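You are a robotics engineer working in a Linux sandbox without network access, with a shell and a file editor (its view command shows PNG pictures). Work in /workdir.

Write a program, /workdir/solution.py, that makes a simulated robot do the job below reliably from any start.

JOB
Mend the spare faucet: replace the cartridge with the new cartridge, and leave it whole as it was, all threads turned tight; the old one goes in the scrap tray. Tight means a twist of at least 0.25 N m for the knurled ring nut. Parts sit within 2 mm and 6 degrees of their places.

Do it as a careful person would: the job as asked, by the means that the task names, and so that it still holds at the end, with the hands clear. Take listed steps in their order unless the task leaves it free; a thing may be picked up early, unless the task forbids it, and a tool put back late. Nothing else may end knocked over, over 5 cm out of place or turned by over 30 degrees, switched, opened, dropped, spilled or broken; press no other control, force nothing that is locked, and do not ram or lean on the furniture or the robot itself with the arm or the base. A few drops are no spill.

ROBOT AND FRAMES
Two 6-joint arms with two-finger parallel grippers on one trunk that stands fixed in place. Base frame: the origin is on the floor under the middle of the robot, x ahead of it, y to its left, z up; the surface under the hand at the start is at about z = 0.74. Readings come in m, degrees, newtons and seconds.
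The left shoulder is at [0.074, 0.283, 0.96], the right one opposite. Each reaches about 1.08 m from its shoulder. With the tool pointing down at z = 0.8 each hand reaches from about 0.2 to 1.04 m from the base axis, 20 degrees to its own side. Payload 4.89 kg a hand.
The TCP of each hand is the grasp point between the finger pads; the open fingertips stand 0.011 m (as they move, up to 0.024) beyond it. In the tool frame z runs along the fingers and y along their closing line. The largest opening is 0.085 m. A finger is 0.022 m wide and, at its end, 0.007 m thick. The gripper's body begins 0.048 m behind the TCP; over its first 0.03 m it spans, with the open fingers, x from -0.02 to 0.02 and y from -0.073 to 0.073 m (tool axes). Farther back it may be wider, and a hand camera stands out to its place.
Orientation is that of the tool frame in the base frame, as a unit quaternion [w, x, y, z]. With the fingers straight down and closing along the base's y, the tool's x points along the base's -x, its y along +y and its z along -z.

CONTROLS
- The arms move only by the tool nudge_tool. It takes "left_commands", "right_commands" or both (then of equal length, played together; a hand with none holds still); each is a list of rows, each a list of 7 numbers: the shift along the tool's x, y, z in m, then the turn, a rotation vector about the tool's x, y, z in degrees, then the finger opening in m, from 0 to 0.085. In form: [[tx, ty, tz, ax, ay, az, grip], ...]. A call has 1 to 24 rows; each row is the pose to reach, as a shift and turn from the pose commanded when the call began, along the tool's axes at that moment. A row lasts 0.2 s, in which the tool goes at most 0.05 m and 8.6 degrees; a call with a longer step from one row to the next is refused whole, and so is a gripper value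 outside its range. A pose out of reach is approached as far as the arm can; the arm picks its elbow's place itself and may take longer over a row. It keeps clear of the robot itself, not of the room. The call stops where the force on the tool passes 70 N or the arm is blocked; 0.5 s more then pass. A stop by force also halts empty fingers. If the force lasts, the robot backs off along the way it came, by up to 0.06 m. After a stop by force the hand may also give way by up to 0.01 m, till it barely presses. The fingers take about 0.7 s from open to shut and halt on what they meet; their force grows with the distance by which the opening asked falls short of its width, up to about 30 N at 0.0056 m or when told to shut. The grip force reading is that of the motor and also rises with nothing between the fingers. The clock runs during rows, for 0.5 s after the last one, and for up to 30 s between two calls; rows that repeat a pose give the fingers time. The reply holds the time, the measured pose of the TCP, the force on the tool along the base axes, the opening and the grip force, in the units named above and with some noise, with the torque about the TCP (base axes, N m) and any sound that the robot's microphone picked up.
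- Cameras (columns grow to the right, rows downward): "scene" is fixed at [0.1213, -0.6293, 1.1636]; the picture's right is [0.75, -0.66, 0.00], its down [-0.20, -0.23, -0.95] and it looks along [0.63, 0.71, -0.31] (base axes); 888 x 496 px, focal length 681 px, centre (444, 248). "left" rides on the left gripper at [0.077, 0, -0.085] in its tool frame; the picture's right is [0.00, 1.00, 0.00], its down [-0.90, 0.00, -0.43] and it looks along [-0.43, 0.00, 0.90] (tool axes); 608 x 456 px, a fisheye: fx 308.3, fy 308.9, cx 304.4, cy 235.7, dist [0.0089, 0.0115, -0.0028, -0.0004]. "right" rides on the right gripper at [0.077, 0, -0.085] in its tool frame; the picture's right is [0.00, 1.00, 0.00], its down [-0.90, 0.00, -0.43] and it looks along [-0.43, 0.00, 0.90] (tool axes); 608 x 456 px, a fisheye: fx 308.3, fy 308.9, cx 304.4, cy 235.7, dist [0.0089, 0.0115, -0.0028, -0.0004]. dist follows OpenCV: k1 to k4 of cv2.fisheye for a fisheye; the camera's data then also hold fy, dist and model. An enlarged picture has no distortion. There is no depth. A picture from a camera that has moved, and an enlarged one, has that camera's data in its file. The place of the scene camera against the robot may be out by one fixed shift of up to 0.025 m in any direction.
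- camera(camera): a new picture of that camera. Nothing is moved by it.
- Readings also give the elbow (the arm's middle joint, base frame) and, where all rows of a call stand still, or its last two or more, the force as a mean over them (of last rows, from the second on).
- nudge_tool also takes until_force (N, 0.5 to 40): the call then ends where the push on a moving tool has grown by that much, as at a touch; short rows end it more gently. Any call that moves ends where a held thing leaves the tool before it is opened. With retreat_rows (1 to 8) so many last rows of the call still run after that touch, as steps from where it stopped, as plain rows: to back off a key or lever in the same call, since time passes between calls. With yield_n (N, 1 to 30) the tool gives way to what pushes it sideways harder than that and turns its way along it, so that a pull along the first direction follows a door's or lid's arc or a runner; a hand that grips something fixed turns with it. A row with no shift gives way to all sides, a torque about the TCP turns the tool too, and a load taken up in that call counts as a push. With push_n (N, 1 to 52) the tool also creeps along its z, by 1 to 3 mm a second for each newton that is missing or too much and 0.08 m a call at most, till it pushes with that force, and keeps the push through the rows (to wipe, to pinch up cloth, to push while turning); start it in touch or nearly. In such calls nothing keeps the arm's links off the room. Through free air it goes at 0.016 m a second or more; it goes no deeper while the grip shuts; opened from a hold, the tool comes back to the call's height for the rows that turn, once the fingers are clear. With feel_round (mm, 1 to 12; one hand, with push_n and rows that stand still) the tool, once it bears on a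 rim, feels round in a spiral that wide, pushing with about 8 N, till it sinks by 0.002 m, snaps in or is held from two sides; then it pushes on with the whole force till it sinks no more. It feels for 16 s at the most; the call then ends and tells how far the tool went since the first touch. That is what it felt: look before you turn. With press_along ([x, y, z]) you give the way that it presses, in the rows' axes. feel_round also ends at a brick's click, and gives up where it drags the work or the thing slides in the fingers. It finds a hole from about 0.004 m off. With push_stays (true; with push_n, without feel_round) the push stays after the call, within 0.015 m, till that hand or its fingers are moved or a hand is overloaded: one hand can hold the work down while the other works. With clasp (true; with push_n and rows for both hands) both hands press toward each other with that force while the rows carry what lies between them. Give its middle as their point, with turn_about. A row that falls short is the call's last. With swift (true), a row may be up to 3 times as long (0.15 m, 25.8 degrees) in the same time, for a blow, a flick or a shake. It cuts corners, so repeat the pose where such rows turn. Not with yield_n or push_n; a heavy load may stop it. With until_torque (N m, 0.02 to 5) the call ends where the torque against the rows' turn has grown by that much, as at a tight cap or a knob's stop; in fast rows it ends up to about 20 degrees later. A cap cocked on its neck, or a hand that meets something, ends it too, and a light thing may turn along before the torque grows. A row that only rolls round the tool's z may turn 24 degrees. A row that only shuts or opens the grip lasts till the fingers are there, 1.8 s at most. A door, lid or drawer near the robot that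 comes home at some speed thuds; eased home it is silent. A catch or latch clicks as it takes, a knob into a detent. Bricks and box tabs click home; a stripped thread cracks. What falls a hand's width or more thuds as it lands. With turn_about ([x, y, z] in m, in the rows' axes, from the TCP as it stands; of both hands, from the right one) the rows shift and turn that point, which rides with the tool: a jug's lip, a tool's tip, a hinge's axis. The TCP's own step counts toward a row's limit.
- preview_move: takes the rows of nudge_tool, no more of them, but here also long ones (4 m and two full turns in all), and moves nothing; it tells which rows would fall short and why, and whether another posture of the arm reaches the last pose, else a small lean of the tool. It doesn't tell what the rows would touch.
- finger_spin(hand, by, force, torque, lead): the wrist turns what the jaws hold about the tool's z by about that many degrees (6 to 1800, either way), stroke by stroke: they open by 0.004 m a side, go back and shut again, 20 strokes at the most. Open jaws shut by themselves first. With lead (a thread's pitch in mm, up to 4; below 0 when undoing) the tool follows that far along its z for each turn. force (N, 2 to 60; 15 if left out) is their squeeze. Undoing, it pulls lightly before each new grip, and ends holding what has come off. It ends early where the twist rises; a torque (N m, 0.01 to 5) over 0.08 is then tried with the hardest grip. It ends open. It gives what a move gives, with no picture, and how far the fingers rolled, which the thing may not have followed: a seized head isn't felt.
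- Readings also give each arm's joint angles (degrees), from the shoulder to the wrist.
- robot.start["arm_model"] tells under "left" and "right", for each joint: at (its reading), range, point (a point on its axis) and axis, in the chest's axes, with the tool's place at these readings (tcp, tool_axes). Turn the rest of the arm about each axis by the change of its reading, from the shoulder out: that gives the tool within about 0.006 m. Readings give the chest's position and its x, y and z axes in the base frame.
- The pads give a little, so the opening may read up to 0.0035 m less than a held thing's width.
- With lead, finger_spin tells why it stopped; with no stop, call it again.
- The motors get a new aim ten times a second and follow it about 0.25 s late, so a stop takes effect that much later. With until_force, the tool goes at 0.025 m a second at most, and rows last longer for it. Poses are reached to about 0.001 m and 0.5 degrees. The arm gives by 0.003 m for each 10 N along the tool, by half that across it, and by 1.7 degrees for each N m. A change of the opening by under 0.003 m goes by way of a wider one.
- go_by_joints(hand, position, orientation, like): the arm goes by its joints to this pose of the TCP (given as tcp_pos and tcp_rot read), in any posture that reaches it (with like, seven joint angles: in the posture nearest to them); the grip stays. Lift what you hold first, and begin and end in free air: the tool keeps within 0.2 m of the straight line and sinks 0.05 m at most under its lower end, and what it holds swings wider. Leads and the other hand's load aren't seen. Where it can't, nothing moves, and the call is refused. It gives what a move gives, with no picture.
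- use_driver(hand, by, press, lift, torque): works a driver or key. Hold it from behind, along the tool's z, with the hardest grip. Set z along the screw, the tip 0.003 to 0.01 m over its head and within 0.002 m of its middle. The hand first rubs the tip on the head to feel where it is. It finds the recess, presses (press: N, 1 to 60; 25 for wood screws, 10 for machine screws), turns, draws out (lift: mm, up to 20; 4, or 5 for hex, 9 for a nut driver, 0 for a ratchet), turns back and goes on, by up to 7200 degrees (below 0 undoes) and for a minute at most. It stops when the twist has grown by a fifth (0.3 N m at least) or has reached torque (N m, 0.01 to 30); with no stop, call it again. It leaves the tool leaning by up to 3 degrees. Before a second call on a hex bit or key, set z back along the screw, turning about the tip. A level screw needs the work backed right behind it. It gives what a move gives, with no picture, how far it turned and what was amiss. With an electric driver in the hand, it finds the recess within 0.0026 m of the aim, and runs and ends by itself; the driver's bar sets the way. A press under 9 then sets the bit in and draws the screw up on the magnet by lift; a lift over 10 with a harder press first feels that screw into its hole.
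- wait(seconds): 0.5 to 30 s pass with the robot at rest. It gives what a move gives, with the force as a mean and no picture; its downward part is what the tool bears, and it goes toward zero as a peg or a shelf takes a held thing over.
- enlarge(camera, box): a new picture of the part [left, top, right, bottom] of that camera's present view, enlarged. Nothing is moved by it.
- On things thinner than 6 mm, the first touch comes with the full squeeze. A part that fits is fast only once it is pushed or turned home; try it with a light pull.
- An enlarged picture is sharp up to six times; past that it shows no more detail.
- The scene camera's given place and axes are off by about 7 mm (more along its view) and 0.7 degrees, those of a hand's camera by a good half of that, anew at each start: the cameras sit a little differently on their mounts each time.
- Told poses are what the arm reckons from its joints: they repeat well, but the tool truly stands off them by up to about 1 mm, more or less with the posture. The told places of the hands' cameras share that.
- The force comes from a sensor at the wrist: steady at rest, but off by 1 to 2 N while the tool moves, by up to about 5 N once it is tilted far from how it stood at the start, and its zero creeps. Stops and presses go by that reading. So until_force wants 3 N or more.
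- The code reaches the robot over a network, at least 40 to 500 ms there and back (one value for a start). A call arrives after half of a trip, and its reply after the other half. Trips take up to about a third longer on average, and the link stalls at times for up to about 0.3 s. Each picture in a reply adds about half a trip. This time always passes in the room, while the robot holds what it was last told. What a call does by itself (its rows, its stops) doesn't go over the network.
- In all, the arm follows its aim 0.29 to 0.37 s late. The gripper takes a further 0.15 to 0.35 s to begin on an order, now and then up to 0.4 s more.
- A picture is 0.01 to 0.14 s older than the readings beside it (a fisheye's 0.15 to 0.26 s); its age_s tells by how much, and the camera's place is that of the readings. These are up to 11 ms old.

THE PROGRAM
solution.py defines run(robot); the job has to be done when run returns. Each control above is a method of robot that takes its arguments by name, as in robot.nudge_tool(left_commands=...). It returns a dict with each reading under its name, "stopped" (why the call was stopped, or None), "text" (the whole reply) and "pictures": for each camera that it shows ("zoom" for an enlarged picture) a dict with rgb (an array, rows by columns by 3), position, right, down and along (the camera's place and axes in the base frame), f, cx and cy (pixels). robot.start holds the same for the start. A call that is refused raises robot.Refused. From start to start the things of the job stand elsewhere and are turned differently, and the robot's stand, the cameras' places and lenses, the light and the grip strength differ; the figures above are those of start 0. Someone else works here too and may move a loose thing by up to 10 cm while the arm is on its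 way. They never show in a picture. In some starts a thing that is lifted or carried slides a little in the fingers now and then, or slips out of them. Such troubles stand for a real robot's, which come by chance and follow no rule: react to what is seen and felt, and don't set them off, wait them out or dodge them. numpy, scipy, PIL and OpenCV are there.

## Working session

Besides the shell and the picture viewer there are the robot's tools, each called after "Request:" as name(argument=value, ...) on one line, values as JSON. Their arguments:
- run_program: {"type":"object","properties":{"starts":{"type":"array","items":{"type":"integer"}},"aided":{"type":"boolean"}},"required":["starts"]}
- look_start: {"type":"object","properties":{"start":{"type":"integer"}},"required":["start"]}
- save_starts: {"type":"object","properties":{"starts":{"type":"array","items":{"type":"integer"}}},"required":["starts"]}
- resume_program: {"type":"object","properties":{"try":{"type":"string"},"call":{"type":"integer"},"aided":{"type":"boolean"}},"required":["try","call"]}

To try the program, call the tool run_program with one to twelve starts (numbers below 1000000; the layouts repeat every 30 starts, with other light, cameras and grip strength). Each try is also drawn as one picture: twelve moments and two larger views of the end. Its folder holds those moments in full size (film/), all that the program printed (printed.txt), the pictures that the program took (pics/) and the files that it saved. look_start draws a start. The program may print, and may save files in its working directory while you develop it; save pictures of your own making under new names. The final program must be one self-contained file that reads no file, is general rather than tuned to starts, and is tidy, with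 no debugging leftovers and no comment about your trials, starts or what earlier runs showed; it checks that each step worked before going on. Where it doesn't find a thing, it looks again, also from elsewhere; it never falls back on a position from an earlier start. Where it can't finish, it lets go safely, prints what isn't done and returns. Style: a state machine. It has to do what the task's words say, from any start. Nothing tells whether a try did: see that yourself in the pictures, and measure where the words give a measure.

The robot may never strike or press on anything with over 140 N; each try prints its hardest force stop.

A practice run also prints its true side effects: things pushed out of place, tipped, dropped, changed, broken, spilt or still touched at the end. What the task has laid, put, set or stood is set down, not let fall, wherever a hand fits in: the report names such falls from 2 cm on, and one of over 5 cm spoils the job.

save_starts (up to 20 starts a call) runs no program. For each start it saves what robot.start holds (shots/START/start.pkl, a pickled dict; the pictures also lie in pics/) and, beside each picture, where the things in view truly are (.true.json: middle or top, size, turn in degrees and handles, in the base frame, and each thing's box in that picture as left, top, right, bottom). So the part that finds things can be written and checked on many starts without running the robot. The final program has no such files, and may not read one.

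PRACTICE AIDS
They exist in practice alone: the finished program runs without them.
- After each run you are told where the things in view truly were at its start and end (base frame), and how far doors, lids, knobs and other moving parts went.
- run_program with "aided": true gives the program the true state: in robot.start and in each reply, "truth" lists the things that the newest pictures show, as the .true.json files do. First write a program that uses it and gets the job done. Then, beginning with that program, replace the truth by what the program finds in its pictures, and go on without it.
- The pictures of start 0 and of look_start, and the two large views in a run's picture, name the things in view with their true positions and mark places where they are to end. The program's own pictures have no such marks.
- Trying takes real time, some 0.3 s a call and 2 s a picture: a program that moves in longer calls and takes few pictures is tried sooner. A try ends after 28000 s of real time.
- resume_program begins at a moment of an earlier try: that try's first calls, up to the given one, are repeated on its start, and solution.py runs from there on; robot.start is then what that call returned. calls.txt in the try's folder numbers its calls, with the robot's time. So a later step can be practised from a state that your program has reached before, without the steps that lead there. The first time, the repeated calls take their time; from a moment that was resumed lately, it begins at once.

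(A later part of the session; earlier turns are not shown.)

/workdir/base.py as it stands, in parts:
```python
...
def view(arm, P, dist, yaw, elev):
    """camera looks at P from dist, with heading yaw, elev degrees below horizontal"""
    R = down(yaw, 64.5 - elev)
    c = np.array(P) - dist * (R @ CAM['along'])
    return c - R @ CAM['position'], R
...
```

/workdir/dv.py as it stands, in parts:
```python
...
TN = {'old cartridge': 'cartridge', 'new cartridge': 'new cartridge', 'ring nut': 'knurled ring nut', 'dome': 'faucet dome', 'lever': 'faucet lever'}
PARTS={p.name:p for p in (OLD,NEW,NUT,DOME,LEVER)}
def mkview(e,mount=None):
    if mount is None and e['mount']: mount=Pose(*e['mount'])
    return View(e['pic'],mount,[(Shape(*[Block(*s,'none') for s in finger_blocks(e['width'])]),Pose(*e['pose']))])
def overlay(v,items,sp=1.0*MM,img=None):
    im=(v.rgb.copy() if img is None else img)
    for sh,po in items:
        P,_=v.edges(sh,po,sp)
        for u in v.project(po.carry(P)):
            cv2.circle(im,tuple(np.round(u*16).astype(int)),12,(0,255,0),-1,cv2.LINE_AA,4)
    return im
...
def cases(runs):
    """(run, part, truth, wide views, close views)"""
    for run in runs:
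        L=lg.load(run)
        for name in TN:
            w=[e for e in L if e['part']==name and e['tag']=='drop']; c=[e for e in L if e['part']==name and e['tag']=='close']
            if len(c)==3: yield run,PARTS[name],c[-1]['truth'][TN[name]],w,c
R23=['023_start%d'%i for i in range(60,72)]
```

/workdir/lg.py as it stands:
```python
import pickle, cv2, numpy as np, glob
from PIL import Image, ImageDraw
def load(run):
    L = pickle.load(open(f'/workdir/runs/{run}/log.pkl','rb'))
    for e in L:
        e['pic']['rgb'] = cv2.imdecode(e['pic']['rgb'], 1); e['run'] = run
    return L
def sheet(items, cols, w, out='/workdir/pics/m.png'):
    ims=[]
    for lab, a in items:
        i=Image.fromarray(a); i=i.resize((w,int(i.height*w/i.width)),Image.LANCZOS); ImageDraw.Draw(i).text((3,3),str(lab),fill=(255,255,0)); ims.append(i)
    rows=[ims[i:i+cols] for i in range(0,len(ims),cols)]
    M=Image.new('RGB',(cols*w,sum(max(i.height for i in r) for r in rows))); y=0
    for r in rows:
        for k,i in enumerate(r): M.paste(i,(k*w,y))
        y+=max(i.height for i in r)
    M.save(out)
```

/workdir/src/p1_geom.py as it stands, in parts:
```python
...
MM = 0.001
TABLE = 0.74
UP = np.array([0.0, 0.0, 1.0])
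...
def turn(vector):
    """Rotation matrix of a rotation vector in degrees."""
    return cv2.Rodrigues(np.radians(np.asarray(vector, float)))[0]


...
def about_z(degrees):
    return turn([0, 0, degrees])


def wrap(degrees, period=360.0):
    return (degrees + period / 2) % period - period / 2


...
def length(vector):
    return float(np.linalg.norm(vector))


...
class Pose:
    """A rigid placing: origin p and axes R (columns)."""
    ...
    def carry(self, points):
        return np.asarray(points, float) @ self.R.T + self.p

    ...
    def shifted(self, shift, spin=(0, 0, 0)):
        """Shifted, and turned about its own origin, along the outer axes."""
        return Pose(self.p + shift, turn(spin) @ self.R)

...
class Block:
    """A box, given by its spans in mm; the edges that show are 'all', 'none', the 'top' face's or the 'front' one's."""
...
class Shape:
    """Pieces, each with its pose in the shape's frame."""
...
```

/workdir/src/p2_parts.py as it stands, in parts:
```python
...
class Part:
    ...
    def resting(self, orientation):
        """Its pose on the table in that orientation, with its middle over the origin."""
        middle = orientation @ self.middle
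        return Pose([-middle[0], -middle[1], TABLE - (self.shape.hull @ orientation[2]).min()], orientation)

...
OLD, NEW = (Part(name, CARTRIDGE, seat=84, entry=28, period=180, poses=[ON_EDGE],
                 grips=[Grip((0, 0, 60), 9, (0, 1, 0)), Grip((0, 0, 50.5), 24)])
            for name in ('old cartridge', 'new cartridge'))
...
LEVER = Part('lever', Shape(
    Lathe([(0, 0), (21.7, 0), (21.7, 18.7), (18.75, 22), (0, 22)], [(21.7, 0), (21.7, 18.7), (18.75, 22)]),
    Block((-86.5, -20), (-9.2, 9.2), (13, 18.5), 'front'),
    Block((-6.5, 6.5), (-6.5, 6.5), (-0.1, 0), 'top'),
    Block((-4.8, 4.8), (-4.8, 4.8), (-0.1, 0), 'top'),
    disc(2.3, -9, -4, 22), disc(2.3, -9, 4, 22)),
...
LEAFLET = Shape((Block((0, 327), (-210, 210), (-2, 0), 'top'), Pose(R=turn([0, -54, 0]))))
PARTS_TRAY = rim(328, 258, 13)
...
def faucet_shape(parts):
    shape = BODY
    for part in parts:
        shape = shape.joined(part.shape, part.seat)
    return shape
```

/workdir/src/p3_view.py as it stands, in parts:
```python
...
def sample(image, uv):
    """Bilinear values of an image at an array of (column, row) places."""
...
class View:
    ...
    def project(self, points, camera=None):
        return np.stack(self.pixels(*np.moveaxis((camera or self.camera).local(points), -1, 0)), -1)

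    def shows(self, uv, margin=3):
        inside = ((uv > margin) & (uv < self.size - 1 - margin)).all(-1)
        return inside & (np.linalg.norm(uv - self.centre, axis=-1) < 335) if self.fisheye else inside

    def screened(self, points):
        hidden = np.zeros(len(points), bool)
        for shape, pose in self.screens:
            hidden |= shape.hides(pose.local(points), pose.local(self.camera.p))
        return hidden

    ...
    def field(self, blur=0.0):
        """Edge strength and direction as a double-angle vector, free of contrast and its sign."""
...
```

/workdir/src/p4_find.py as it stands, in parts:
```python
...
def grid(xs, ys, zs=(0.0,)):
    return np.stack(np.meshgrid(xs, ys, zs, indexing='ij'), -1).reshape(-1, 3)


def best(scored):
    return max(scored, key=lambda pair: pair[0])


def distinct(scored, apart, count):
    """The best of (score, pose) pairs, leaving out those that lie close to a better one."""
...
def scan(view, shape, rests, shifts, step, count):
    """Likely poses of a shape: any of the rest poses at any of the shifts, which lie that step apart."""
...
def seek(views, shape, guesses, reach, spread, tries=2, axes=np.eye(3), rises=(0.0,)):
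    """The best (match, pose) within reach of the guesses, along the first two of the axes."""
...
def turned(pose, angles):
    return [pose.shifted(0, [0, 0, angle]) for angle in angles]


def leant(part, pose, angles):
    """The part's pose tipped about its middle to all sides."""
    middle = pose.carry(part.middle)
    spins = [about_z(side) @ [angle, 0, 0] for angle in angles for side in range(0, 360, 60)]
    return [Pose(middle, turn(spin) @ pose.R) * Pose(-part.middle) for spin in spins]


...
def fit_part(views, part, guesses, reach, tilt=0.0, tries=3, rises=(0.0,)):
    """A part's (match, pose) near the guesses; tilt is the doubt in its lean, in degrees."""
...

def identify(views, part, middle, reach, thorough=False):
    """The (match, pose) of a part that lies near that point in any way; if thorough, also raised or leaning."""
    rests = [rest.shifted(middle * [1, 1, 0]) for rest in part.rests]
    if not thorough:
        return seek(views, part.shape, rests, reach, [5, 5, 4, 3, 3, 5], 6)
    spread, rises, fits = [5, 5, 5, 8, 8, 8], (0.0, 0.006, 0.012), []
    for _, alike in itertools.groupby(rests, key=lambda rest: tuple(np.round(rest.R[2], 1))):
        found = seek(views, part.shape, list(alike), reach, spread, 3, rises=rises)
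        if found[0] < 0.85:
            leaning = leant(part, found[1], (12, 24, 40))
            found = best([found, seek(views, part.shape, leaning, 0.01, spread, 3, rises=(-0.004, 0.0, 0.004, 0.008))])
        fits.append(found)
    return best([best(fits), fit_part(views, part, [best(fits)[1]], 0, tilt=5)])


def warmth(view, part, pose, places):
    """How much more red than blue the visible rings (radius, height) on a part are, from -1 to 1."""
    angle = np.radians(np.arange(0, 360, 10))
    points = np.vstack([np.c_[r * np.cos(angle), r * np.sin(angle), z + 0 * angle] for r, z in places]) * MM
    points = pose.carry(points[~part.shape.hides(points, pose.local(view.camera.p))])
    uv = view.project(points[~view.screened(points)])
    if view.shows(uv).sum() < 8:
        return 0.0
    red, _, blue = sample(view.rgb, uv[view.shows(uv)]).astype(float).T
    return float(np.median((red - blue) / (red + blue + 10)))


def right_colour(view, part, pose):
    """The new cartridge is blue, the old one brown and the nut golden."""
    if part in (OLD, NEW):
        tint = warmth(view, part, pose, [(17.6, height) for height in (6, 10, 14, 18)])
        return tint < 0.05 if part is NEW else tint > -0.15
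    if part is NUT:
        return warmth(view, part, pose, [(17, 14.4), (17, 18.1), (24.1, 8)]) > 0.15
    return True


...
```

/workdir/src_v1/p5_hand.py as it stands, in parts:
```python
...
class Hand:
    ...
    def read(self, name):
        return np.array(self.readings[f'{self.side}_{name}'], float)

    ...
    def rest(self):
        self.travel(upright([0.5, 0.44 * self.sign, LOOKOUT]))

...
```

View /workdir/pics/m.png

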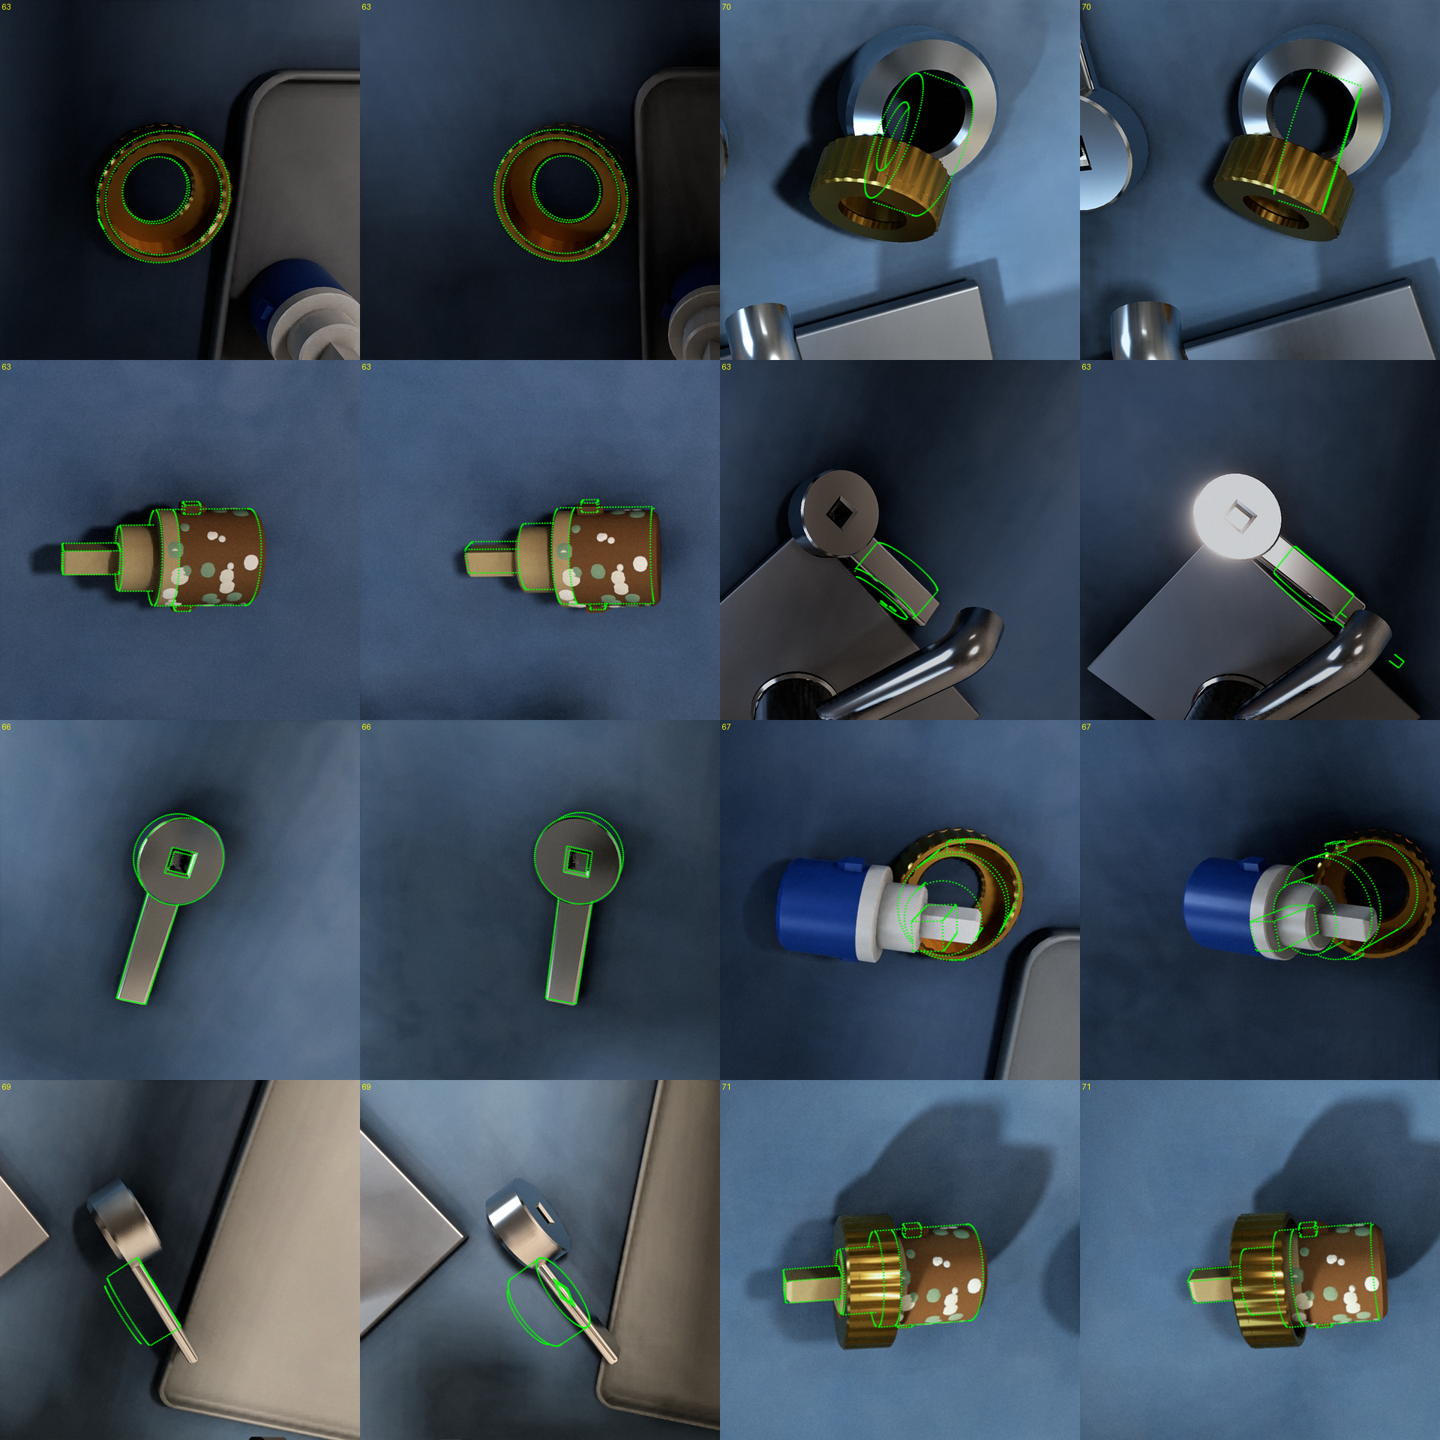

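```bash
cd /workdir && python3 - <<'E'
def sub(f,a,b,n=1):
    s=open(f).read(); assert s.count(a)>=1,(f,a); open(f,'w').write(s.replace(a,b) if n==0 else s.replace(a,b,n))
f='src/p4_find.py'
s=open(f).read(); i=s.index('def identify'); j=s.index('def warmth')
s=s[:i]+'''def likely_places(view, part, area):
    """The (match, pose) pairs at which the part may lie in a wide view of the table, the best first."""
    view.field()
    step = 0.005
    shifts = grid(*(np.arange(low, high, step) for low, high in area))
    lively = cv2.dilate(view.relief, np.ones((25, 25)))
    shifts = shifts[sample(lively, view.project(shifts + UP * (TABLE + 0.015))) > 0.1]
    shifts = shifts[~view.screened(shifts + UP * (TABLE + 0.03))]
    found = []
    for guess in scan(view, part.shape, part.rests, shifts, step, 14):
        near = [rest.shifted(guess.carry(part.middle) * [1, 1, 0]) for rest in part.rests
                if part is not LEVER or abs(wrap(rest.yaw - guess.yaw)) < 20]
        score, pose = seek([view], part.shape, near, 0.009, [4, 4, 2, 0, 0, 6], 3)
        found.append((score - 0.3 * (not right_colour(view, part, pose)), pose))
    return distinct(found, 0.03, 4)


def identify(views, part, guess, reach):
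    """The (match, pose) of a part that lies near the guess in any way: flat, on edge, raised or leaning."""
    spread = [5, 5, 5, 8, 8, 8]

    def fits(rests):
        placed = [rest.shifted(guess.carry(part.middle) * [1, 1, 0]) for rest in rests]
        return [seek(views, part.shape, list(alike), reach, spread, 3, rises=(0.0, 0.006, 0.012))
                for _, alike in itertools.groupby(placed, key=lambda rest: tuple(np.round(rest.R[2], 1)))]

    found = fits(part.rests)
    if best(found)[0] < 0.72 and part is not LEVER:
        found += fits(part.resting(about_z(yaw) @ turn([0, tilt, 0]))
                      for tilt in (45, 68, 112, 135) for yaw in range(0, 360, 20))
    for score, pose in sorted(found, key=lambda pair: -pair[0])[:3]:
        if best(found)[0] < 0.85:
            found.append(seek(views, part.shape, leant(part, pose, (12, 24)), 0.01, spread, 3,
                              rises=(-0.004, 0.0, 0.004, 0.008)))
    return best([best(found), fit_part(views, part, [best(found)[1]], 0, tilt=5)])


'''+s[j:]
open(f,'w').write(s)
sub(f,"return tint < 0.05 if part is NEW else tint > -0.15","return tint <= 0 if part is NEW else tint >= 0")
E
cat > u4.py <<'E'
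exec(open('/workdir/dv.py').read())
sel=sys.argv[1].split(','); ims=[]
AREA=((0.24, 1.02), (-0.66, 0.66))
def fixture(v,shape,rests,shifts,step):
    G=scan(v,shape,rests,shifts,step,3)
    return best([(0,None)]+[seek([v],shape,turned(g,(-2,0,2)),.012,[6,6,2,0,0,3],1) for g in G])
for run,p,t,w,c in cases(R23):
    if not any(s in p.name for s in sel): continue
    v=mkview(w[-1]); F=Pose(*c[0]['faucet']); t0=time.process_time()
    sl,L=fixture(v,LEAFLET,turned(Pose(UP*TABLE),range(-12,13,3)),grid(np.arange(.7,1.02,.008),np.arange(-.25,.25,.008)),.008)
    st,T=fixture(v,PARTS_TRAY,turned(Pose(UP*TABLE),range(-24,25,3)),grid(np.arange(.5,.95,.008),np.arange(.15,.6,.008)),.008)
    v.screens.append((faucet_shape([PARTS[n] for n in c[0]['fitted']]),F))
    if sl>.5: v.screens.append((LEAFLET,L))
    t1=time.process_time(); R=likely_places(v,p,AREA); dt=time.process_time()-t1
    hull=p.shape.hull; mid=(hull.max(0)+hull.min(0))/2
    d=[length((f.carry(mid)-t['centre'])[:2]) for s,f in R]
    uv=v.project(np.array([t['centre']]))[0]
    tt=c[-1]['truth'].get('parts tray')
    print(run[-2:],p.name[:8],t['tilt'],uv.round(),'scr' if v.screened(np.array([t['centre']]))[0] else '',' '.join('%.2f%s'%(s,'*%d'%f.tilt if e<.015 else '') for (s,f),e in zip(R,d)),'%.0fs'%dt,'' if d and min(d)<.015 else 'MISS',
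      '| L %.2f'%sl, L and (L.p[:2].round(2),round(L.yaw)),'T %.2f'%st,T and tt and ((T.p-tt['centre'])[:2]*1000).round(),'%.0fs'%(t1-t0),flush=True)
    if not d or min(d)>.015: ims.append((run[-2:]+p.name,overlay(v,[(p.shape,f) for s,f in R])))
if ims: lg.sheet(ims,3,608,'/workdir/pics/m_%s.png'%sel[0])
E
(python3 u4.py dome,nut,new > o1.txt 2>&1 &  python3 u4.py lever,old > o2.txt 2>&1; wait); cat o1.txt o2.txt | sed 's/array//g'
```

```text
60 new cart 90 [361. 171.]  0.52 0.50 0.44 0.24 7s MISS | L 0.53 (([0.88, 0.03]), 0) T 0.75 [-2. -3.] 1s
60 ring nut 0 [325.  80.]  1.00*0 0.61 0.60 0.58 5s  | L 0.65 (([0.88, 0.02]), 0) T 0.82 [-9.  2.] 1s
60 dome 180 [865. 365.]  0.49 0.47 0.38 0.36 6s MISS | L 0.28 (([ 0.8 , -0.01]), 7) T 0.40 [ -79. -168.] 1s
61 new cart 0 [322. 165.]  0.62*0 0.55 0.51 0.43 7s  | L 0.61 (([0.88, 0.04]), 10) T 0.69 [-6.  1.] 1s
61 ring nut 180 [375. 166.]  0.94*0 0.60 0.59 0.59 6s  | L 0.59 (([0.88, 0.04]), 10) T 0.70 [-6.  1.] 1s
61 dome 180 [809. 155.]  0.61 0.59 0.50 0.43 7s MISS | L 0.67 (([ 0.79, -0.05]), -11) T 0.37 [ -25. -305.] 1s
62 new cart 0 [317. 138.]  0.46 0.42 0.41*0 0.37 6s  | L 0.55 (([ 0.78, -0.08]), -4) T 0.93 [-3. -3.] 1s
62 ring nut 180 [575. 433.]  0.86*180 0.48 0.40 0.35 4s  | L 0.09 (([ 0.69, -0.07]), 11) T 0.33 [ -56. -192.] 1s
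62 dome 90 [321. 125.]  0.87 0.86 0.82 0.78 7s MISS | L 0.67 (([ 0.77, -0.07]), -4) T 0.62 [ -6. -13.] 1s
63 new cart 90 [362. 166.]  0.71*90 0.53 0.49 0.45 6s  | L 0.58 (([0.82, 0.01]), 0) T 0.77 [-6. -1.] 1s
63 ring nut 180 [268.  44.]  0.92*180 0.60 0.57 0.56 5s  | L 0.59 (([ 0.82, -0.  ]), -1) T 0.94 [-2. -1.] 1s
63 dome 180 [ 698. -150.]  0.58 0.48 0.45 0.44 6s MISS | L 0.29 (([ 0.71, -0.04]), 9) T 0.30 [ 117. -235.] 1s
64 new cart 90 [344. 209.]  0.50 0.31 0.26 0.18 6s MISS | L 0.72 (([ 0.89, -0.  ]), -4) T 0.84 [-10. -12.] 1s
64 ring nut 0 [266. 107.]  0.98*0 0.55 0.53 0.52 5s  | L 0.71 (([ 0.89, -0.  ]), -4) T 0.83 [-12.  -5.] 1s
65 new cart 90 [271. 176.]  0.53 0.24 0.24 0.19 6s MISS | L 0.48 (([0.84, 0.07]), -5) T 0.74 [-5. -2.] 1s
65 ring nut 90 [352. 168.]  0.89 0.59 0.59 0.58 5s MISS | L 0.50 (([0.84, 0.07]), -5) T 0.71 [ -3. -10.] 1s
65 dome 180 [723. 295.]  0.68 0.53 0.49 0.46 6s MISS | L 0.71 (([ 0.71, -0.  ]), 7) T 0.46 [-178. -333.] 1s
66 new cart 90 [360. 143.]  0.61 0.52 0.49 0.44 7s MISS | L 0.56 (([0.92, 0.24]), 0) T 0.74 [-6.  2.] 1s
66 ring nut 180 [380. 172.]  0.92*180 0.60 0.60 0.58 5s  | L 0.58 (([0.92, 0.24]), 0) T 0.72 [ -7. -10.] 1s
66 dome 180 [735.   6.]  0.73 0.64 0.64 0.50 6s MISS | L 0.50 (([ 0.85, -0.02]), -15) T 0.00 None 0s
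67 new cart 70 [361. 171.]  0.56 0.51 0.47 0.43 5s MISS | L 0.56 (([0.8 , 0.08]), -4) T 0.79 [-3. -4.] 1s
67 ring nut 180 [379. 167.]  0.94*180 0.59 0.59 0.58 5s  | L 0.55 (([0.8 , 0.08]), -4) T 0.79 [-3. -4.] 1s
67 dome 90 [605. 483.]  0.49 0.40 0.36 0.32 6s MISS | L 0.22 (([ 0.7 , -0.09]), 4) T 0.31 [  -7. -296.] 1s
68 new cart 90 [361. 168.]  0.68*90 0.57 0.53 0.45 7s  | L 0.58 (([0.91, 0.01]), 0) T 0.72 [ -6. -13.] 1s
68 ring nut 0 [274. 131.]  1.00*0 0.58 0.54 0.52 5s  | L 0.66 (([0.91, 0.  ]), 0) T 0.73 [-15. -10.] 1s
68 dome 180 [1020.  349.]  0.82 0.64 0.59 0.56 6s MISS | L 0.44 (([0.91, 0.11]), 7) T 0.34 [-139. -251.] 1s
69 new cart 90 [244. -22.]  0.54 0.51 0.47 0.36 6s MISS | L 0.64 (([ 0.97, -0.01]), 1) T 0.86 [ -2. -11.] 1s
69 ring nut 17 [263. 169.]  0.92*0 0.58 0.58 0.58 5s  | L 0.66 (([ 0.97, -0.01]), 1) T 0.80 [-0. -4.] 1s
69 dome 0 [292. 162.]  0.90*0 0.85 0.83 0.83 7s  | L 0.67 (([ 0.97, -0.  ]), 1) T 0.80 [-1. -4.] 1s
70 new cart 0 [296. 119.]  0.56 0.44*0 0.41 0.30 6s  | L 0.60 (([ 0.84, -0.15]), 6) T 0.81 [-10.   2.] 1s
70 ring nut 52 [381. 222.]  0.59 0.58 0.58 0.57 6s MISS | L 0.67 (([ 0.85, -0.15]), 6) T 0.76 [-5. -3.] 1s
70 dome 0 [211.  53.]  0.87 0.85*0 0.82 0.80 6s  | L 0.65 (([ 0.85, -0.15]), 6) T 0.93 [ 2. -2.] 1s
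71 new cart 90 [359. 166.]  0.53 0.40 0.39 0.38 6s MISS | L 0.54 (([ 0.84, -0.06]), 1) T 0.74 [-4. -2.] 1s
60 old cart 90 [320. 160.]  0.47 0.45 0.43 0.40 7s MISS | L 0.50 (([0.88, 0.02]), 1) T 0.89 [-17. -22.] 1s
60 lever 0 [226. 180.]  0.87 0.85 0.80 0.79 9s MISS | L 0.55 (([0.88, 0.03]), 0) T 0.76 [-1. -4.] 1s
61 old cart 90 [318. 153.]  0.50 0.47 0.31 0.26 7s MISS | L 0.52 (([ 0.92, -0.17]), 10) T 0.66 [ -8. -17.] 1s
61 lever 0 [222. 193.]  0.90 0.87 0.86 0.86 8s MISS | L 0.61 (([0.88, 0.04]), 10) T 0.70 [-6. -1.] 1s
62 old cart 90 [190.  80.]  0.52 0.49 0.45 0.44 7s MISS | L 0.54 (([ 0.78, -0.08]), -4) T 0.89 [ -2. -11.] 1s
62 lever 170 [213.  52.]  0.89 0.86 0.85 0.80 8s MISS | L 0.55 (([ 0.78, -0.08]), -4) T 0.93 [-3. -3.] 1s
63 old cart 90 [322. 168.]  0.56 0.55 0.49 0.45 7s MISS | L 0.62 (([0.82, 0.01]), 0) T 0.91 [-6. -5.] 1s
63 lever 154 [230. 238.]  0.88 0.88 0.81 0.79 8s MISS | L 0.58 (([0.82, 0.01]), -1) T 0.80 [-6. -2.] 1s
64 old cart 90 [273. 142.]  0.66 0.50 0.40 0.37 5s MISS | L 0.59 (([0.89, 0.  ]), -4) T 0.95 [-12.  -4.] 1s
64 lever 180 [250.  18.]  0.86 0.82 0.81 0.75 7s MISS | L 0.72 (([ 0.89, -0.  ]), -4) T 0.85 [ -9. -13.] 1s
65 old cart 90 [317. 169.]  0.60 0.46 0.43 0.41 6s MISS | L 0.49 (([ 0.81, -0.18]), -7) T 0.82 [-19.  -6.] 1s
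65 lever 0 [390. 244.]  0.88 0.88 0.87 0.82 8s MISS | L 0.49 (([0.84, 0.07]), -5) T 0.73 [-4. -3.] 1s
66 old cart 90 [318. 165.]  0.43 0.39 0.30 0.28 7s MISS | L 0.54 (([ 0.92, -0.07]), -1) T 0.67 [ -9. -21.] 1s
66 lever 180 [265. 151.]  0.92 0.86 0.86 0.79 8s MISS | L 0.57 (([0.92, 0.24]), -1) T 0.72 [ -7. -10.] 1s
67 old cart 90 [319. 170.]  0.59 0.51 0.45 0.35 7s MISS | L 0.59 (([ 1.02, -0.23]), 1) T 0.84 [-12.  -7.] 1s
67 lever 0 [216. 189.]  0.87 0.86 0.80 0.79 8s MISS | L 0.52 (([0.8 , 0.08]), -4) T 0.79 [-3. -4.] 1s
68 old cart 90 [316. 172.]  0.62 0.54 0.52 0.48 6s MISS | L 0.53 (([0.91, 0.  ]), -1) T 0.61 [-3. -3.] 1s
68 lever 180 [232. 176.]  0.87 0.86 0.85 0.84 7s MISS | L 0.51 (([0.91, 0.01]), 0) T 0.71 [ -7. -14.] 1s
69 old cart 0 [363. 165.]  0.45 0.44 0.41 0.38 6s MISS | L 0.62 (([ 0.97, -0.01]), 1) T 0.91 [-3. -4.] 1s
69 lever 89 [369. 257.]  0.87 0.85 0.80 0.79 7s MISS | L 0.67 (([ 0.97, -0.01]), 1) T 0.80 [-1. -4.] 1s
70 old cart 90 [352. 207.]  0.67*90 0.38 0.35 0.24 6s  | L 0.61 (([ 0.85, -0.15]), 6) T 0.87 [ -6. -19.] 1s
70 lever 180 [622. 284.]  0.59 0.57 0.52 0.49 7s MISS | L 0.35 (([0.71, 0.  ]), 15) T 0.00 None 0s
71 old cart 83 [318. 164.]  0.47 0.47 0.45 0.45 7s MISS | L 0.59 (([ 0.85, -0.06]), 0) T 0.75 [-15. -18.] 1s
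71 lever 0 [203. 166.]  0.93 0.88 0.80 0.80 9s MISS | L 0.51 (([ 0.84, -0.06]), 1) T 0.75 [-4. -2.] 1s
```

```bash
cd /workdir && cat > u5.py <<'E'
exec(open('/workdir/dv.py').read())
def fixture(v,shape,rests,shifts,step):
    G=scan(v,shape,rests,shifts,step,4)
    return best([(0,None)]+[seek([v],shape,turned(g,(-2,0,2)),.02,[6,6,2,0,0,3],1) for g in G])
ims=[]
for run in R23+['022_start%d'%i for i in (42,43,44,45)]:
    e=lg.load(run)[0]; v=mkview(e)
    sl,L=fixture(v,LEAFLET,turned(Pose(UP*TABLE),range(-15,16,3)),grid(np.arange(.7,1.02,.008),np.arange(-.25,.25,.008)),.008)
    st,T=fixture(v,PARTS_TRAY,turned(Pose(UP*TABLE),range(-24,25,3)),grid(np.arange(.5,.95,.008),np.arange(.15,.6,.008)),.008)
    print(run,'%.2f %.2f'%(sl,st),L.p,round(L.yaw))
    ims.append((run,overlay(v,[(LEAFLET,L),(PARTS_TRAY,T)],3*MM)))
lg.sheet(ims,4,480)
E
python3 u5.py
```

```text
023_start60 0.54 0.95 [0.8815 0.0202 0.74  ] 0
023_start61 0.56 0.80 [0.8868 0.0448 0.74  ] 11
023_start62 0.57 0.84 [ 0.7739 -0.0681  0.74  ] -4
023_start63 0.64 0.89 [0.8178 0.0057 0.7402] -1
023_start64 0.73 0.86 [ 0.8901 -0.0022  0.7401] -4
023_start65 0.61 0.82 [0.8347 0.0721 0.74  ] -5
023_start66 0.59 0.81 [ 0.922  -0.0664  0.74  ] -1
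023_start67 0.64 0.89 [0.8099 0.0747 0.74  ] -4
023_start68 0.63 0.74 [0.9181 0.0141 0.74  ] 0
023_start69 0.62 0.82 [ 0.9766 -0.0046  0.7399] 1
023_start70 0.68 0.94 [ 0.8482 -0.1523  0.74  ] 5
023_start71 0.69 0.84 [ 0.8478 -0.0557  0.7402] 1
022_start42 0.63 0.92 [ 0.7875 -0.0286  0.7399] -3
022_start43 0.60 0.67 [ 0.9184 -0.0313  0.7401] 0
022_start44 0.71 0.88 [ 0.8446 -0.0648  0.7402] -3
022_start45 0.62 0.92 [ 0.8021 -0.02    0.7399] -5
```

View /workdir/pics/m.png

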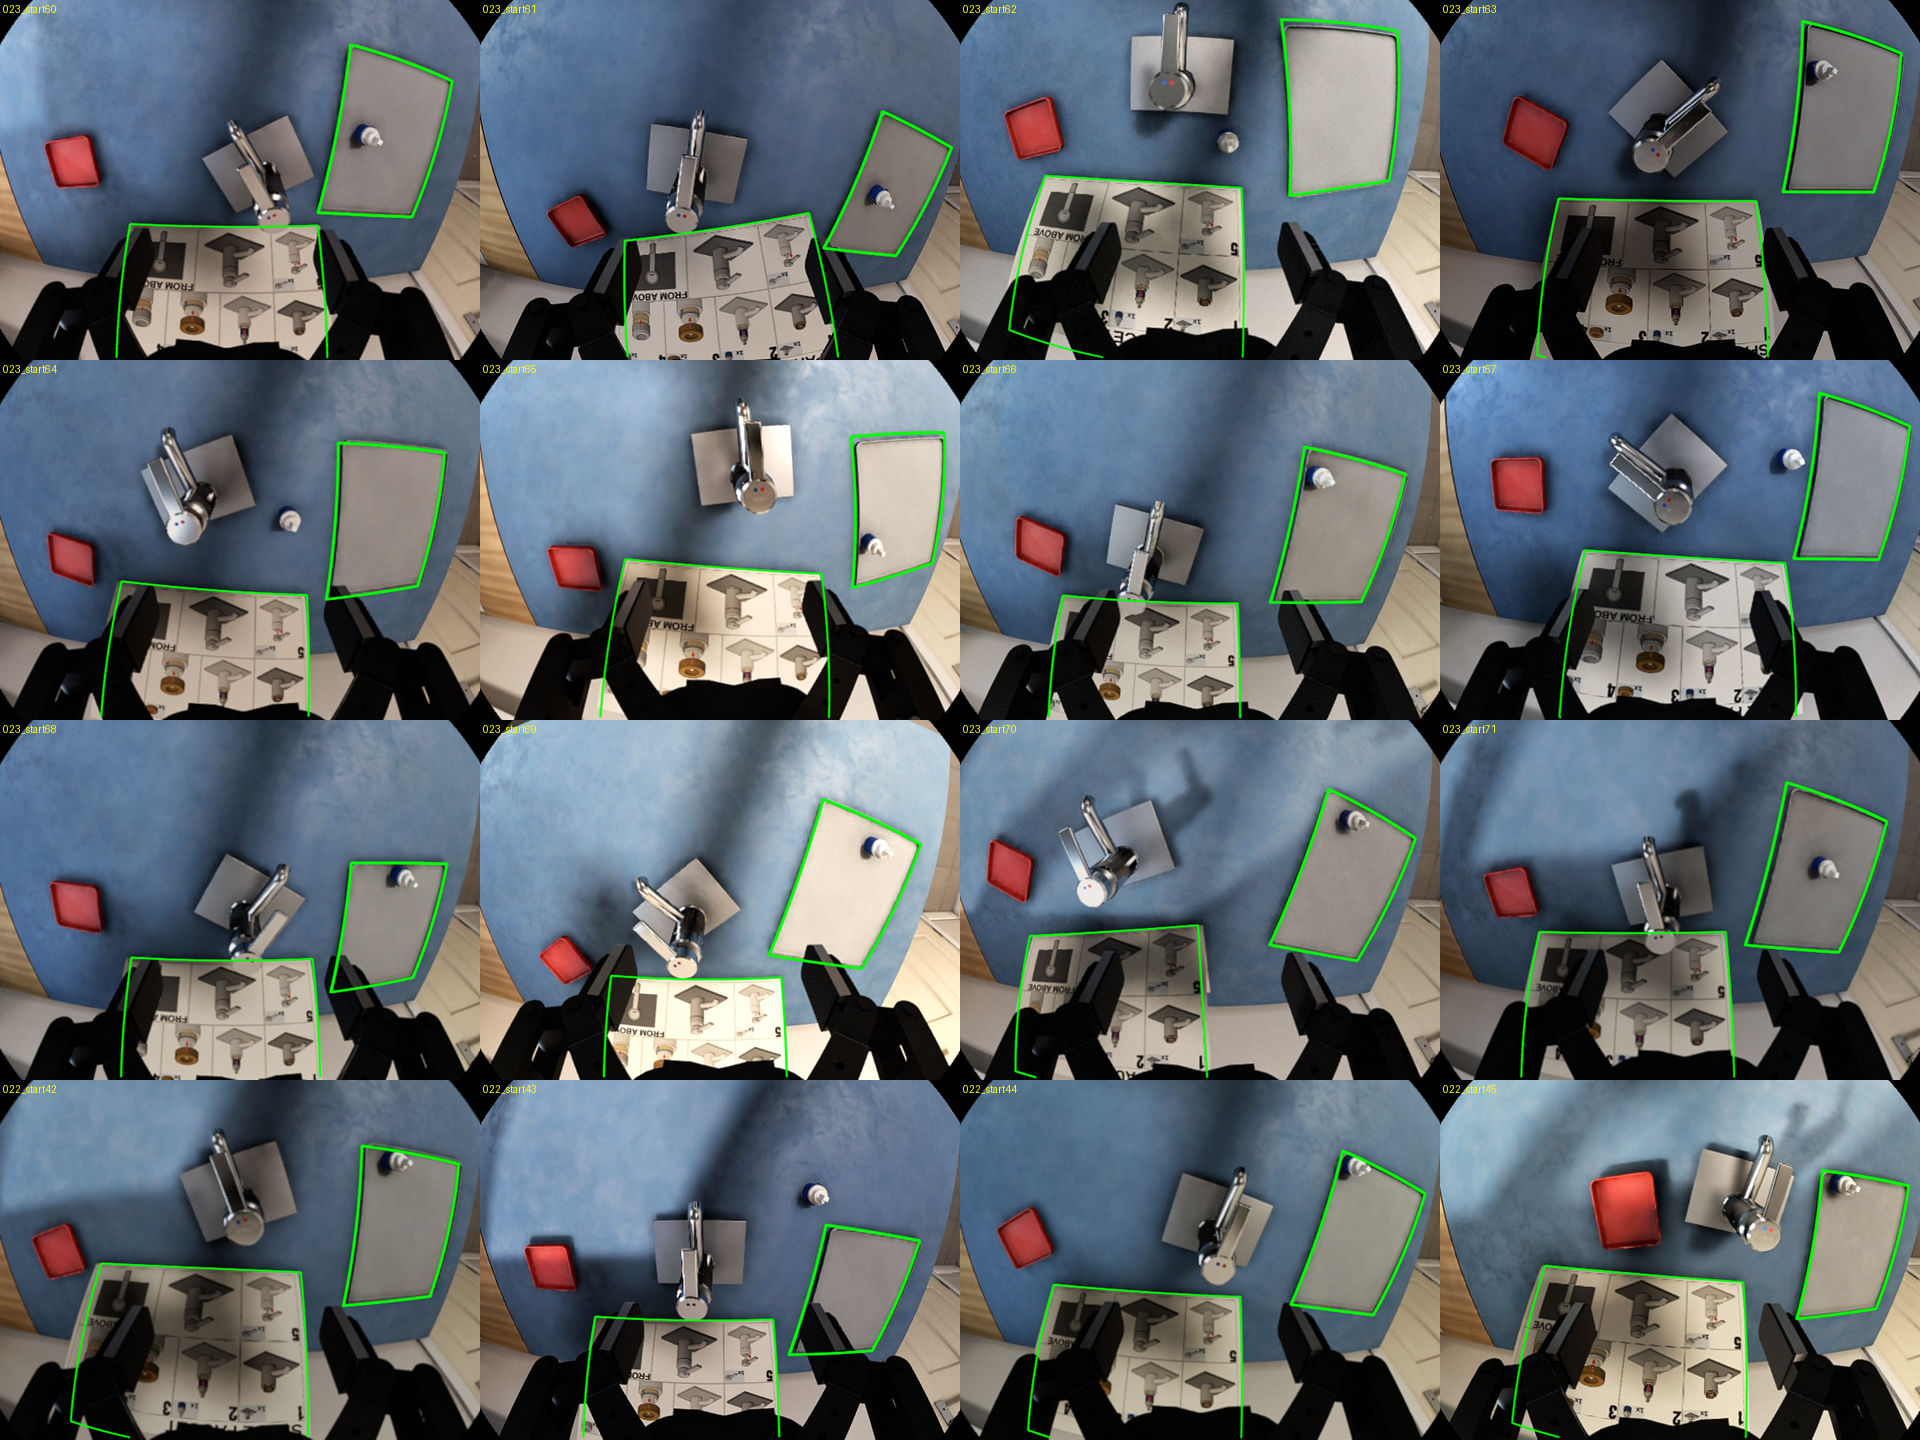

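```bash
cd /workdir && cat > u6.py <<'E'
exec(open('/workdir/dv.py').read())
def fixture(v,shape,rests,shifts,step):
    G=scan(v,shape,rests,shifts,step,4)
    return best([(0,None)]+[seek([v],shape,turned(g,(-2,0,2)),.02,[6,6,2,0,0,3],1) for g in G])
def blobs(view,area,count,sig=11):
    step=0.001; xs,ys=(np.arange(lo,hi,step) for lo,hi in area)
    uv=view.project(grid(xs,ys,[TABLE+0.018])).reshape(len(xs),len(ys),2)
    top=np.log(sample(view.rgb,uv).astype(np.float32)+16); seen=view.shows(uv,6)
    top=cv2.GaussianBlur(top,(0,0),1.2)
    gx,gy=(cv2.Sobel(top,-1,*o,scale=1/8) for o in ((1,0),(0,1)))
    xx,yy,xy=(gx*gx).sum(2),(gy*gy).sum(2),(gx*gy).sum(2)
    norm=seen/(np.sqrt(xx+yy)+0.06)/ (np.sqrt(xx+yy)+0.06)
    a,b,c=(cv2.GaussianBlur((t*norm).astype(np.float32),(0,0),sig) for t in (xx+yy,xx-yy,2*xy))
    M=a-np.hypot(b,c)
    pk=np.argwhere((M==cv2.dilate(M,np.ones((35,35))))&(M>0.02))
    P=np.c_[xs[pk[:,0]],ys[pk[:,1]],np.full(len(pk),TABLE+.018)]; S=M[pk[:,0],pk[:,1]]
    k=~view.screened(P); P,S=P[k],S[k]; o=np.argsort(-S)[:count]
    return S[o],P[o],M
AREA=((0.24, 1.02), (-0.66, 0.66)); ims=[]
for run in R23:
    L=lg.load(run); v=mkview(L[0]); sl,LF=fixture(v,LEAFLET,turned(Pose(UP*TABLE),range(-15,16,3)),grid(np.arange(.7,1.02,.008),np.arange(-.25,.25,.008)),.008)
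    W=[e for e in L if e['tag']=='drop' and e['pic'].get('model')=='fisheye']
    out=[]
    for e in W[::1]:
        v=mkview(e); F=Pose(*e['faucet']); v.screens+=[(faucet_shape([PARTS[n] for n in e['fitted']]),F),(Shape((Block((-10,340),(-230,230),(-30,12)),Pose(R=turn([0,-54,0])))),LF)]
        t=e['truth'].get(TN[e['part']])
        if not t or t['centre'][2]<.7: continue
        c=np.array([t['centre']]); uv=v.project(c)
        if not v.shows(uv,25)[0] or v.screened(c)[0]: continue
        S,P,M=blobs(v,AREA,25); d=np.linalg.norm((P-c)[:,:2],axis=1); lim=.045 if e['part']=='lever' else .025
        r=np.flatnonzero(d<lim)
        out.append('%s/%d:%s'%(e['part'][:3],t['tilt'],'#%d %.2f d%d'%(r[0],S[r[0]],d[r[0]]*1000) if len(r) else 'MISS'))
        if not len(r) or r[0]>7:
            im=v.rgb.copy()
            for k,u in enumerate(v.project(P[:12])): cv2.putText(im,str(k),tuple(u.astype(int)),0,.5,(0,255,0),1)
            cv2.circle(im,tuple(uv[0].astype(int)),22,(255,0,255),1); ims.append((run[-2:],im))
    print(run[-2:],' | '.join(out))
if ims: lg.sheet(ims[:9],3,608)
E
python3 u6.py
```

```text
60 lev/0:#21 0.19 d32 | dom/180:#1 0.41 d21 | rin/0:#1 0.42 d9 | old/90:#2 0.42 d19 | new/90:#8 0.30 d2
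61 lev/0:#13 0.23 d34 | dom/180:#0 0.40 d22 | rin/180:#2 0.43 d10 | old/90:#2 0.41 d14 | new/0:#9 0.27 d3
62 lev/170:#0 0.42 d23 | dom/90:#0 0.43 d7 | rin/180:#0 0.45 d4 | old/90:#0 0.52 d21 | new/0:#2 0.34 d15
63 lev/154:#0 0.38 d41 | dom/180:#0 0.45 d14 | rin/180:#2 0.45 d8 | old/90:#3 0.42 d17 | new/90:#0 0.50 d20
64 rin/0:#1 0.35 d14 | old/90:#2 0.38 d10 | new/90:#4 0.34 d4
65 lev/0:#5 0.29 d9 | dom/180:#1 0.40 d15 | rin/90:#1 0.42 d7 | old/90:#2 0.39 d8 | new/90:#3 0.36 d3
66 lev/180:#2 0.33 d40 | dom/180:#0 0.46 d8 | rin/180:#1 0.41 d11 | old/90:#4 0.38 d19 | new/90:#5 0.35 d2
67 lev/0:#15 0.25 d21 | dom/90:#0 0.44 d10 | rin/180:#3 0.41 d8 | old/90:#5 0.34 d8 | new/70:#9 0.34 d8
68 lev/180:#3 0.30 d28 | dom/180:#0 0.40 d15 | rin/0:#1 0.41 d3 | old/90:#4 0.35 d8 | new/90:#10 0.29 d3
69 lev/89:#0 0.44 d28 | dom/0:#0 0.51 d17 | rin/17:#3 0.41 d12 | old/0:#2 0.44 d14
70 lev/180:#2 0.36 d15 | dom/0:#0 0.49 d9 | rin/52:#0 0.50 d16 | old/90:#3 0.38 d23 | new/0:#3 0.38 d24
71 lev/0:#1 0.31 d16 | old/83:#1 0.40 d12 | new/90:#4 0.34 d1
```

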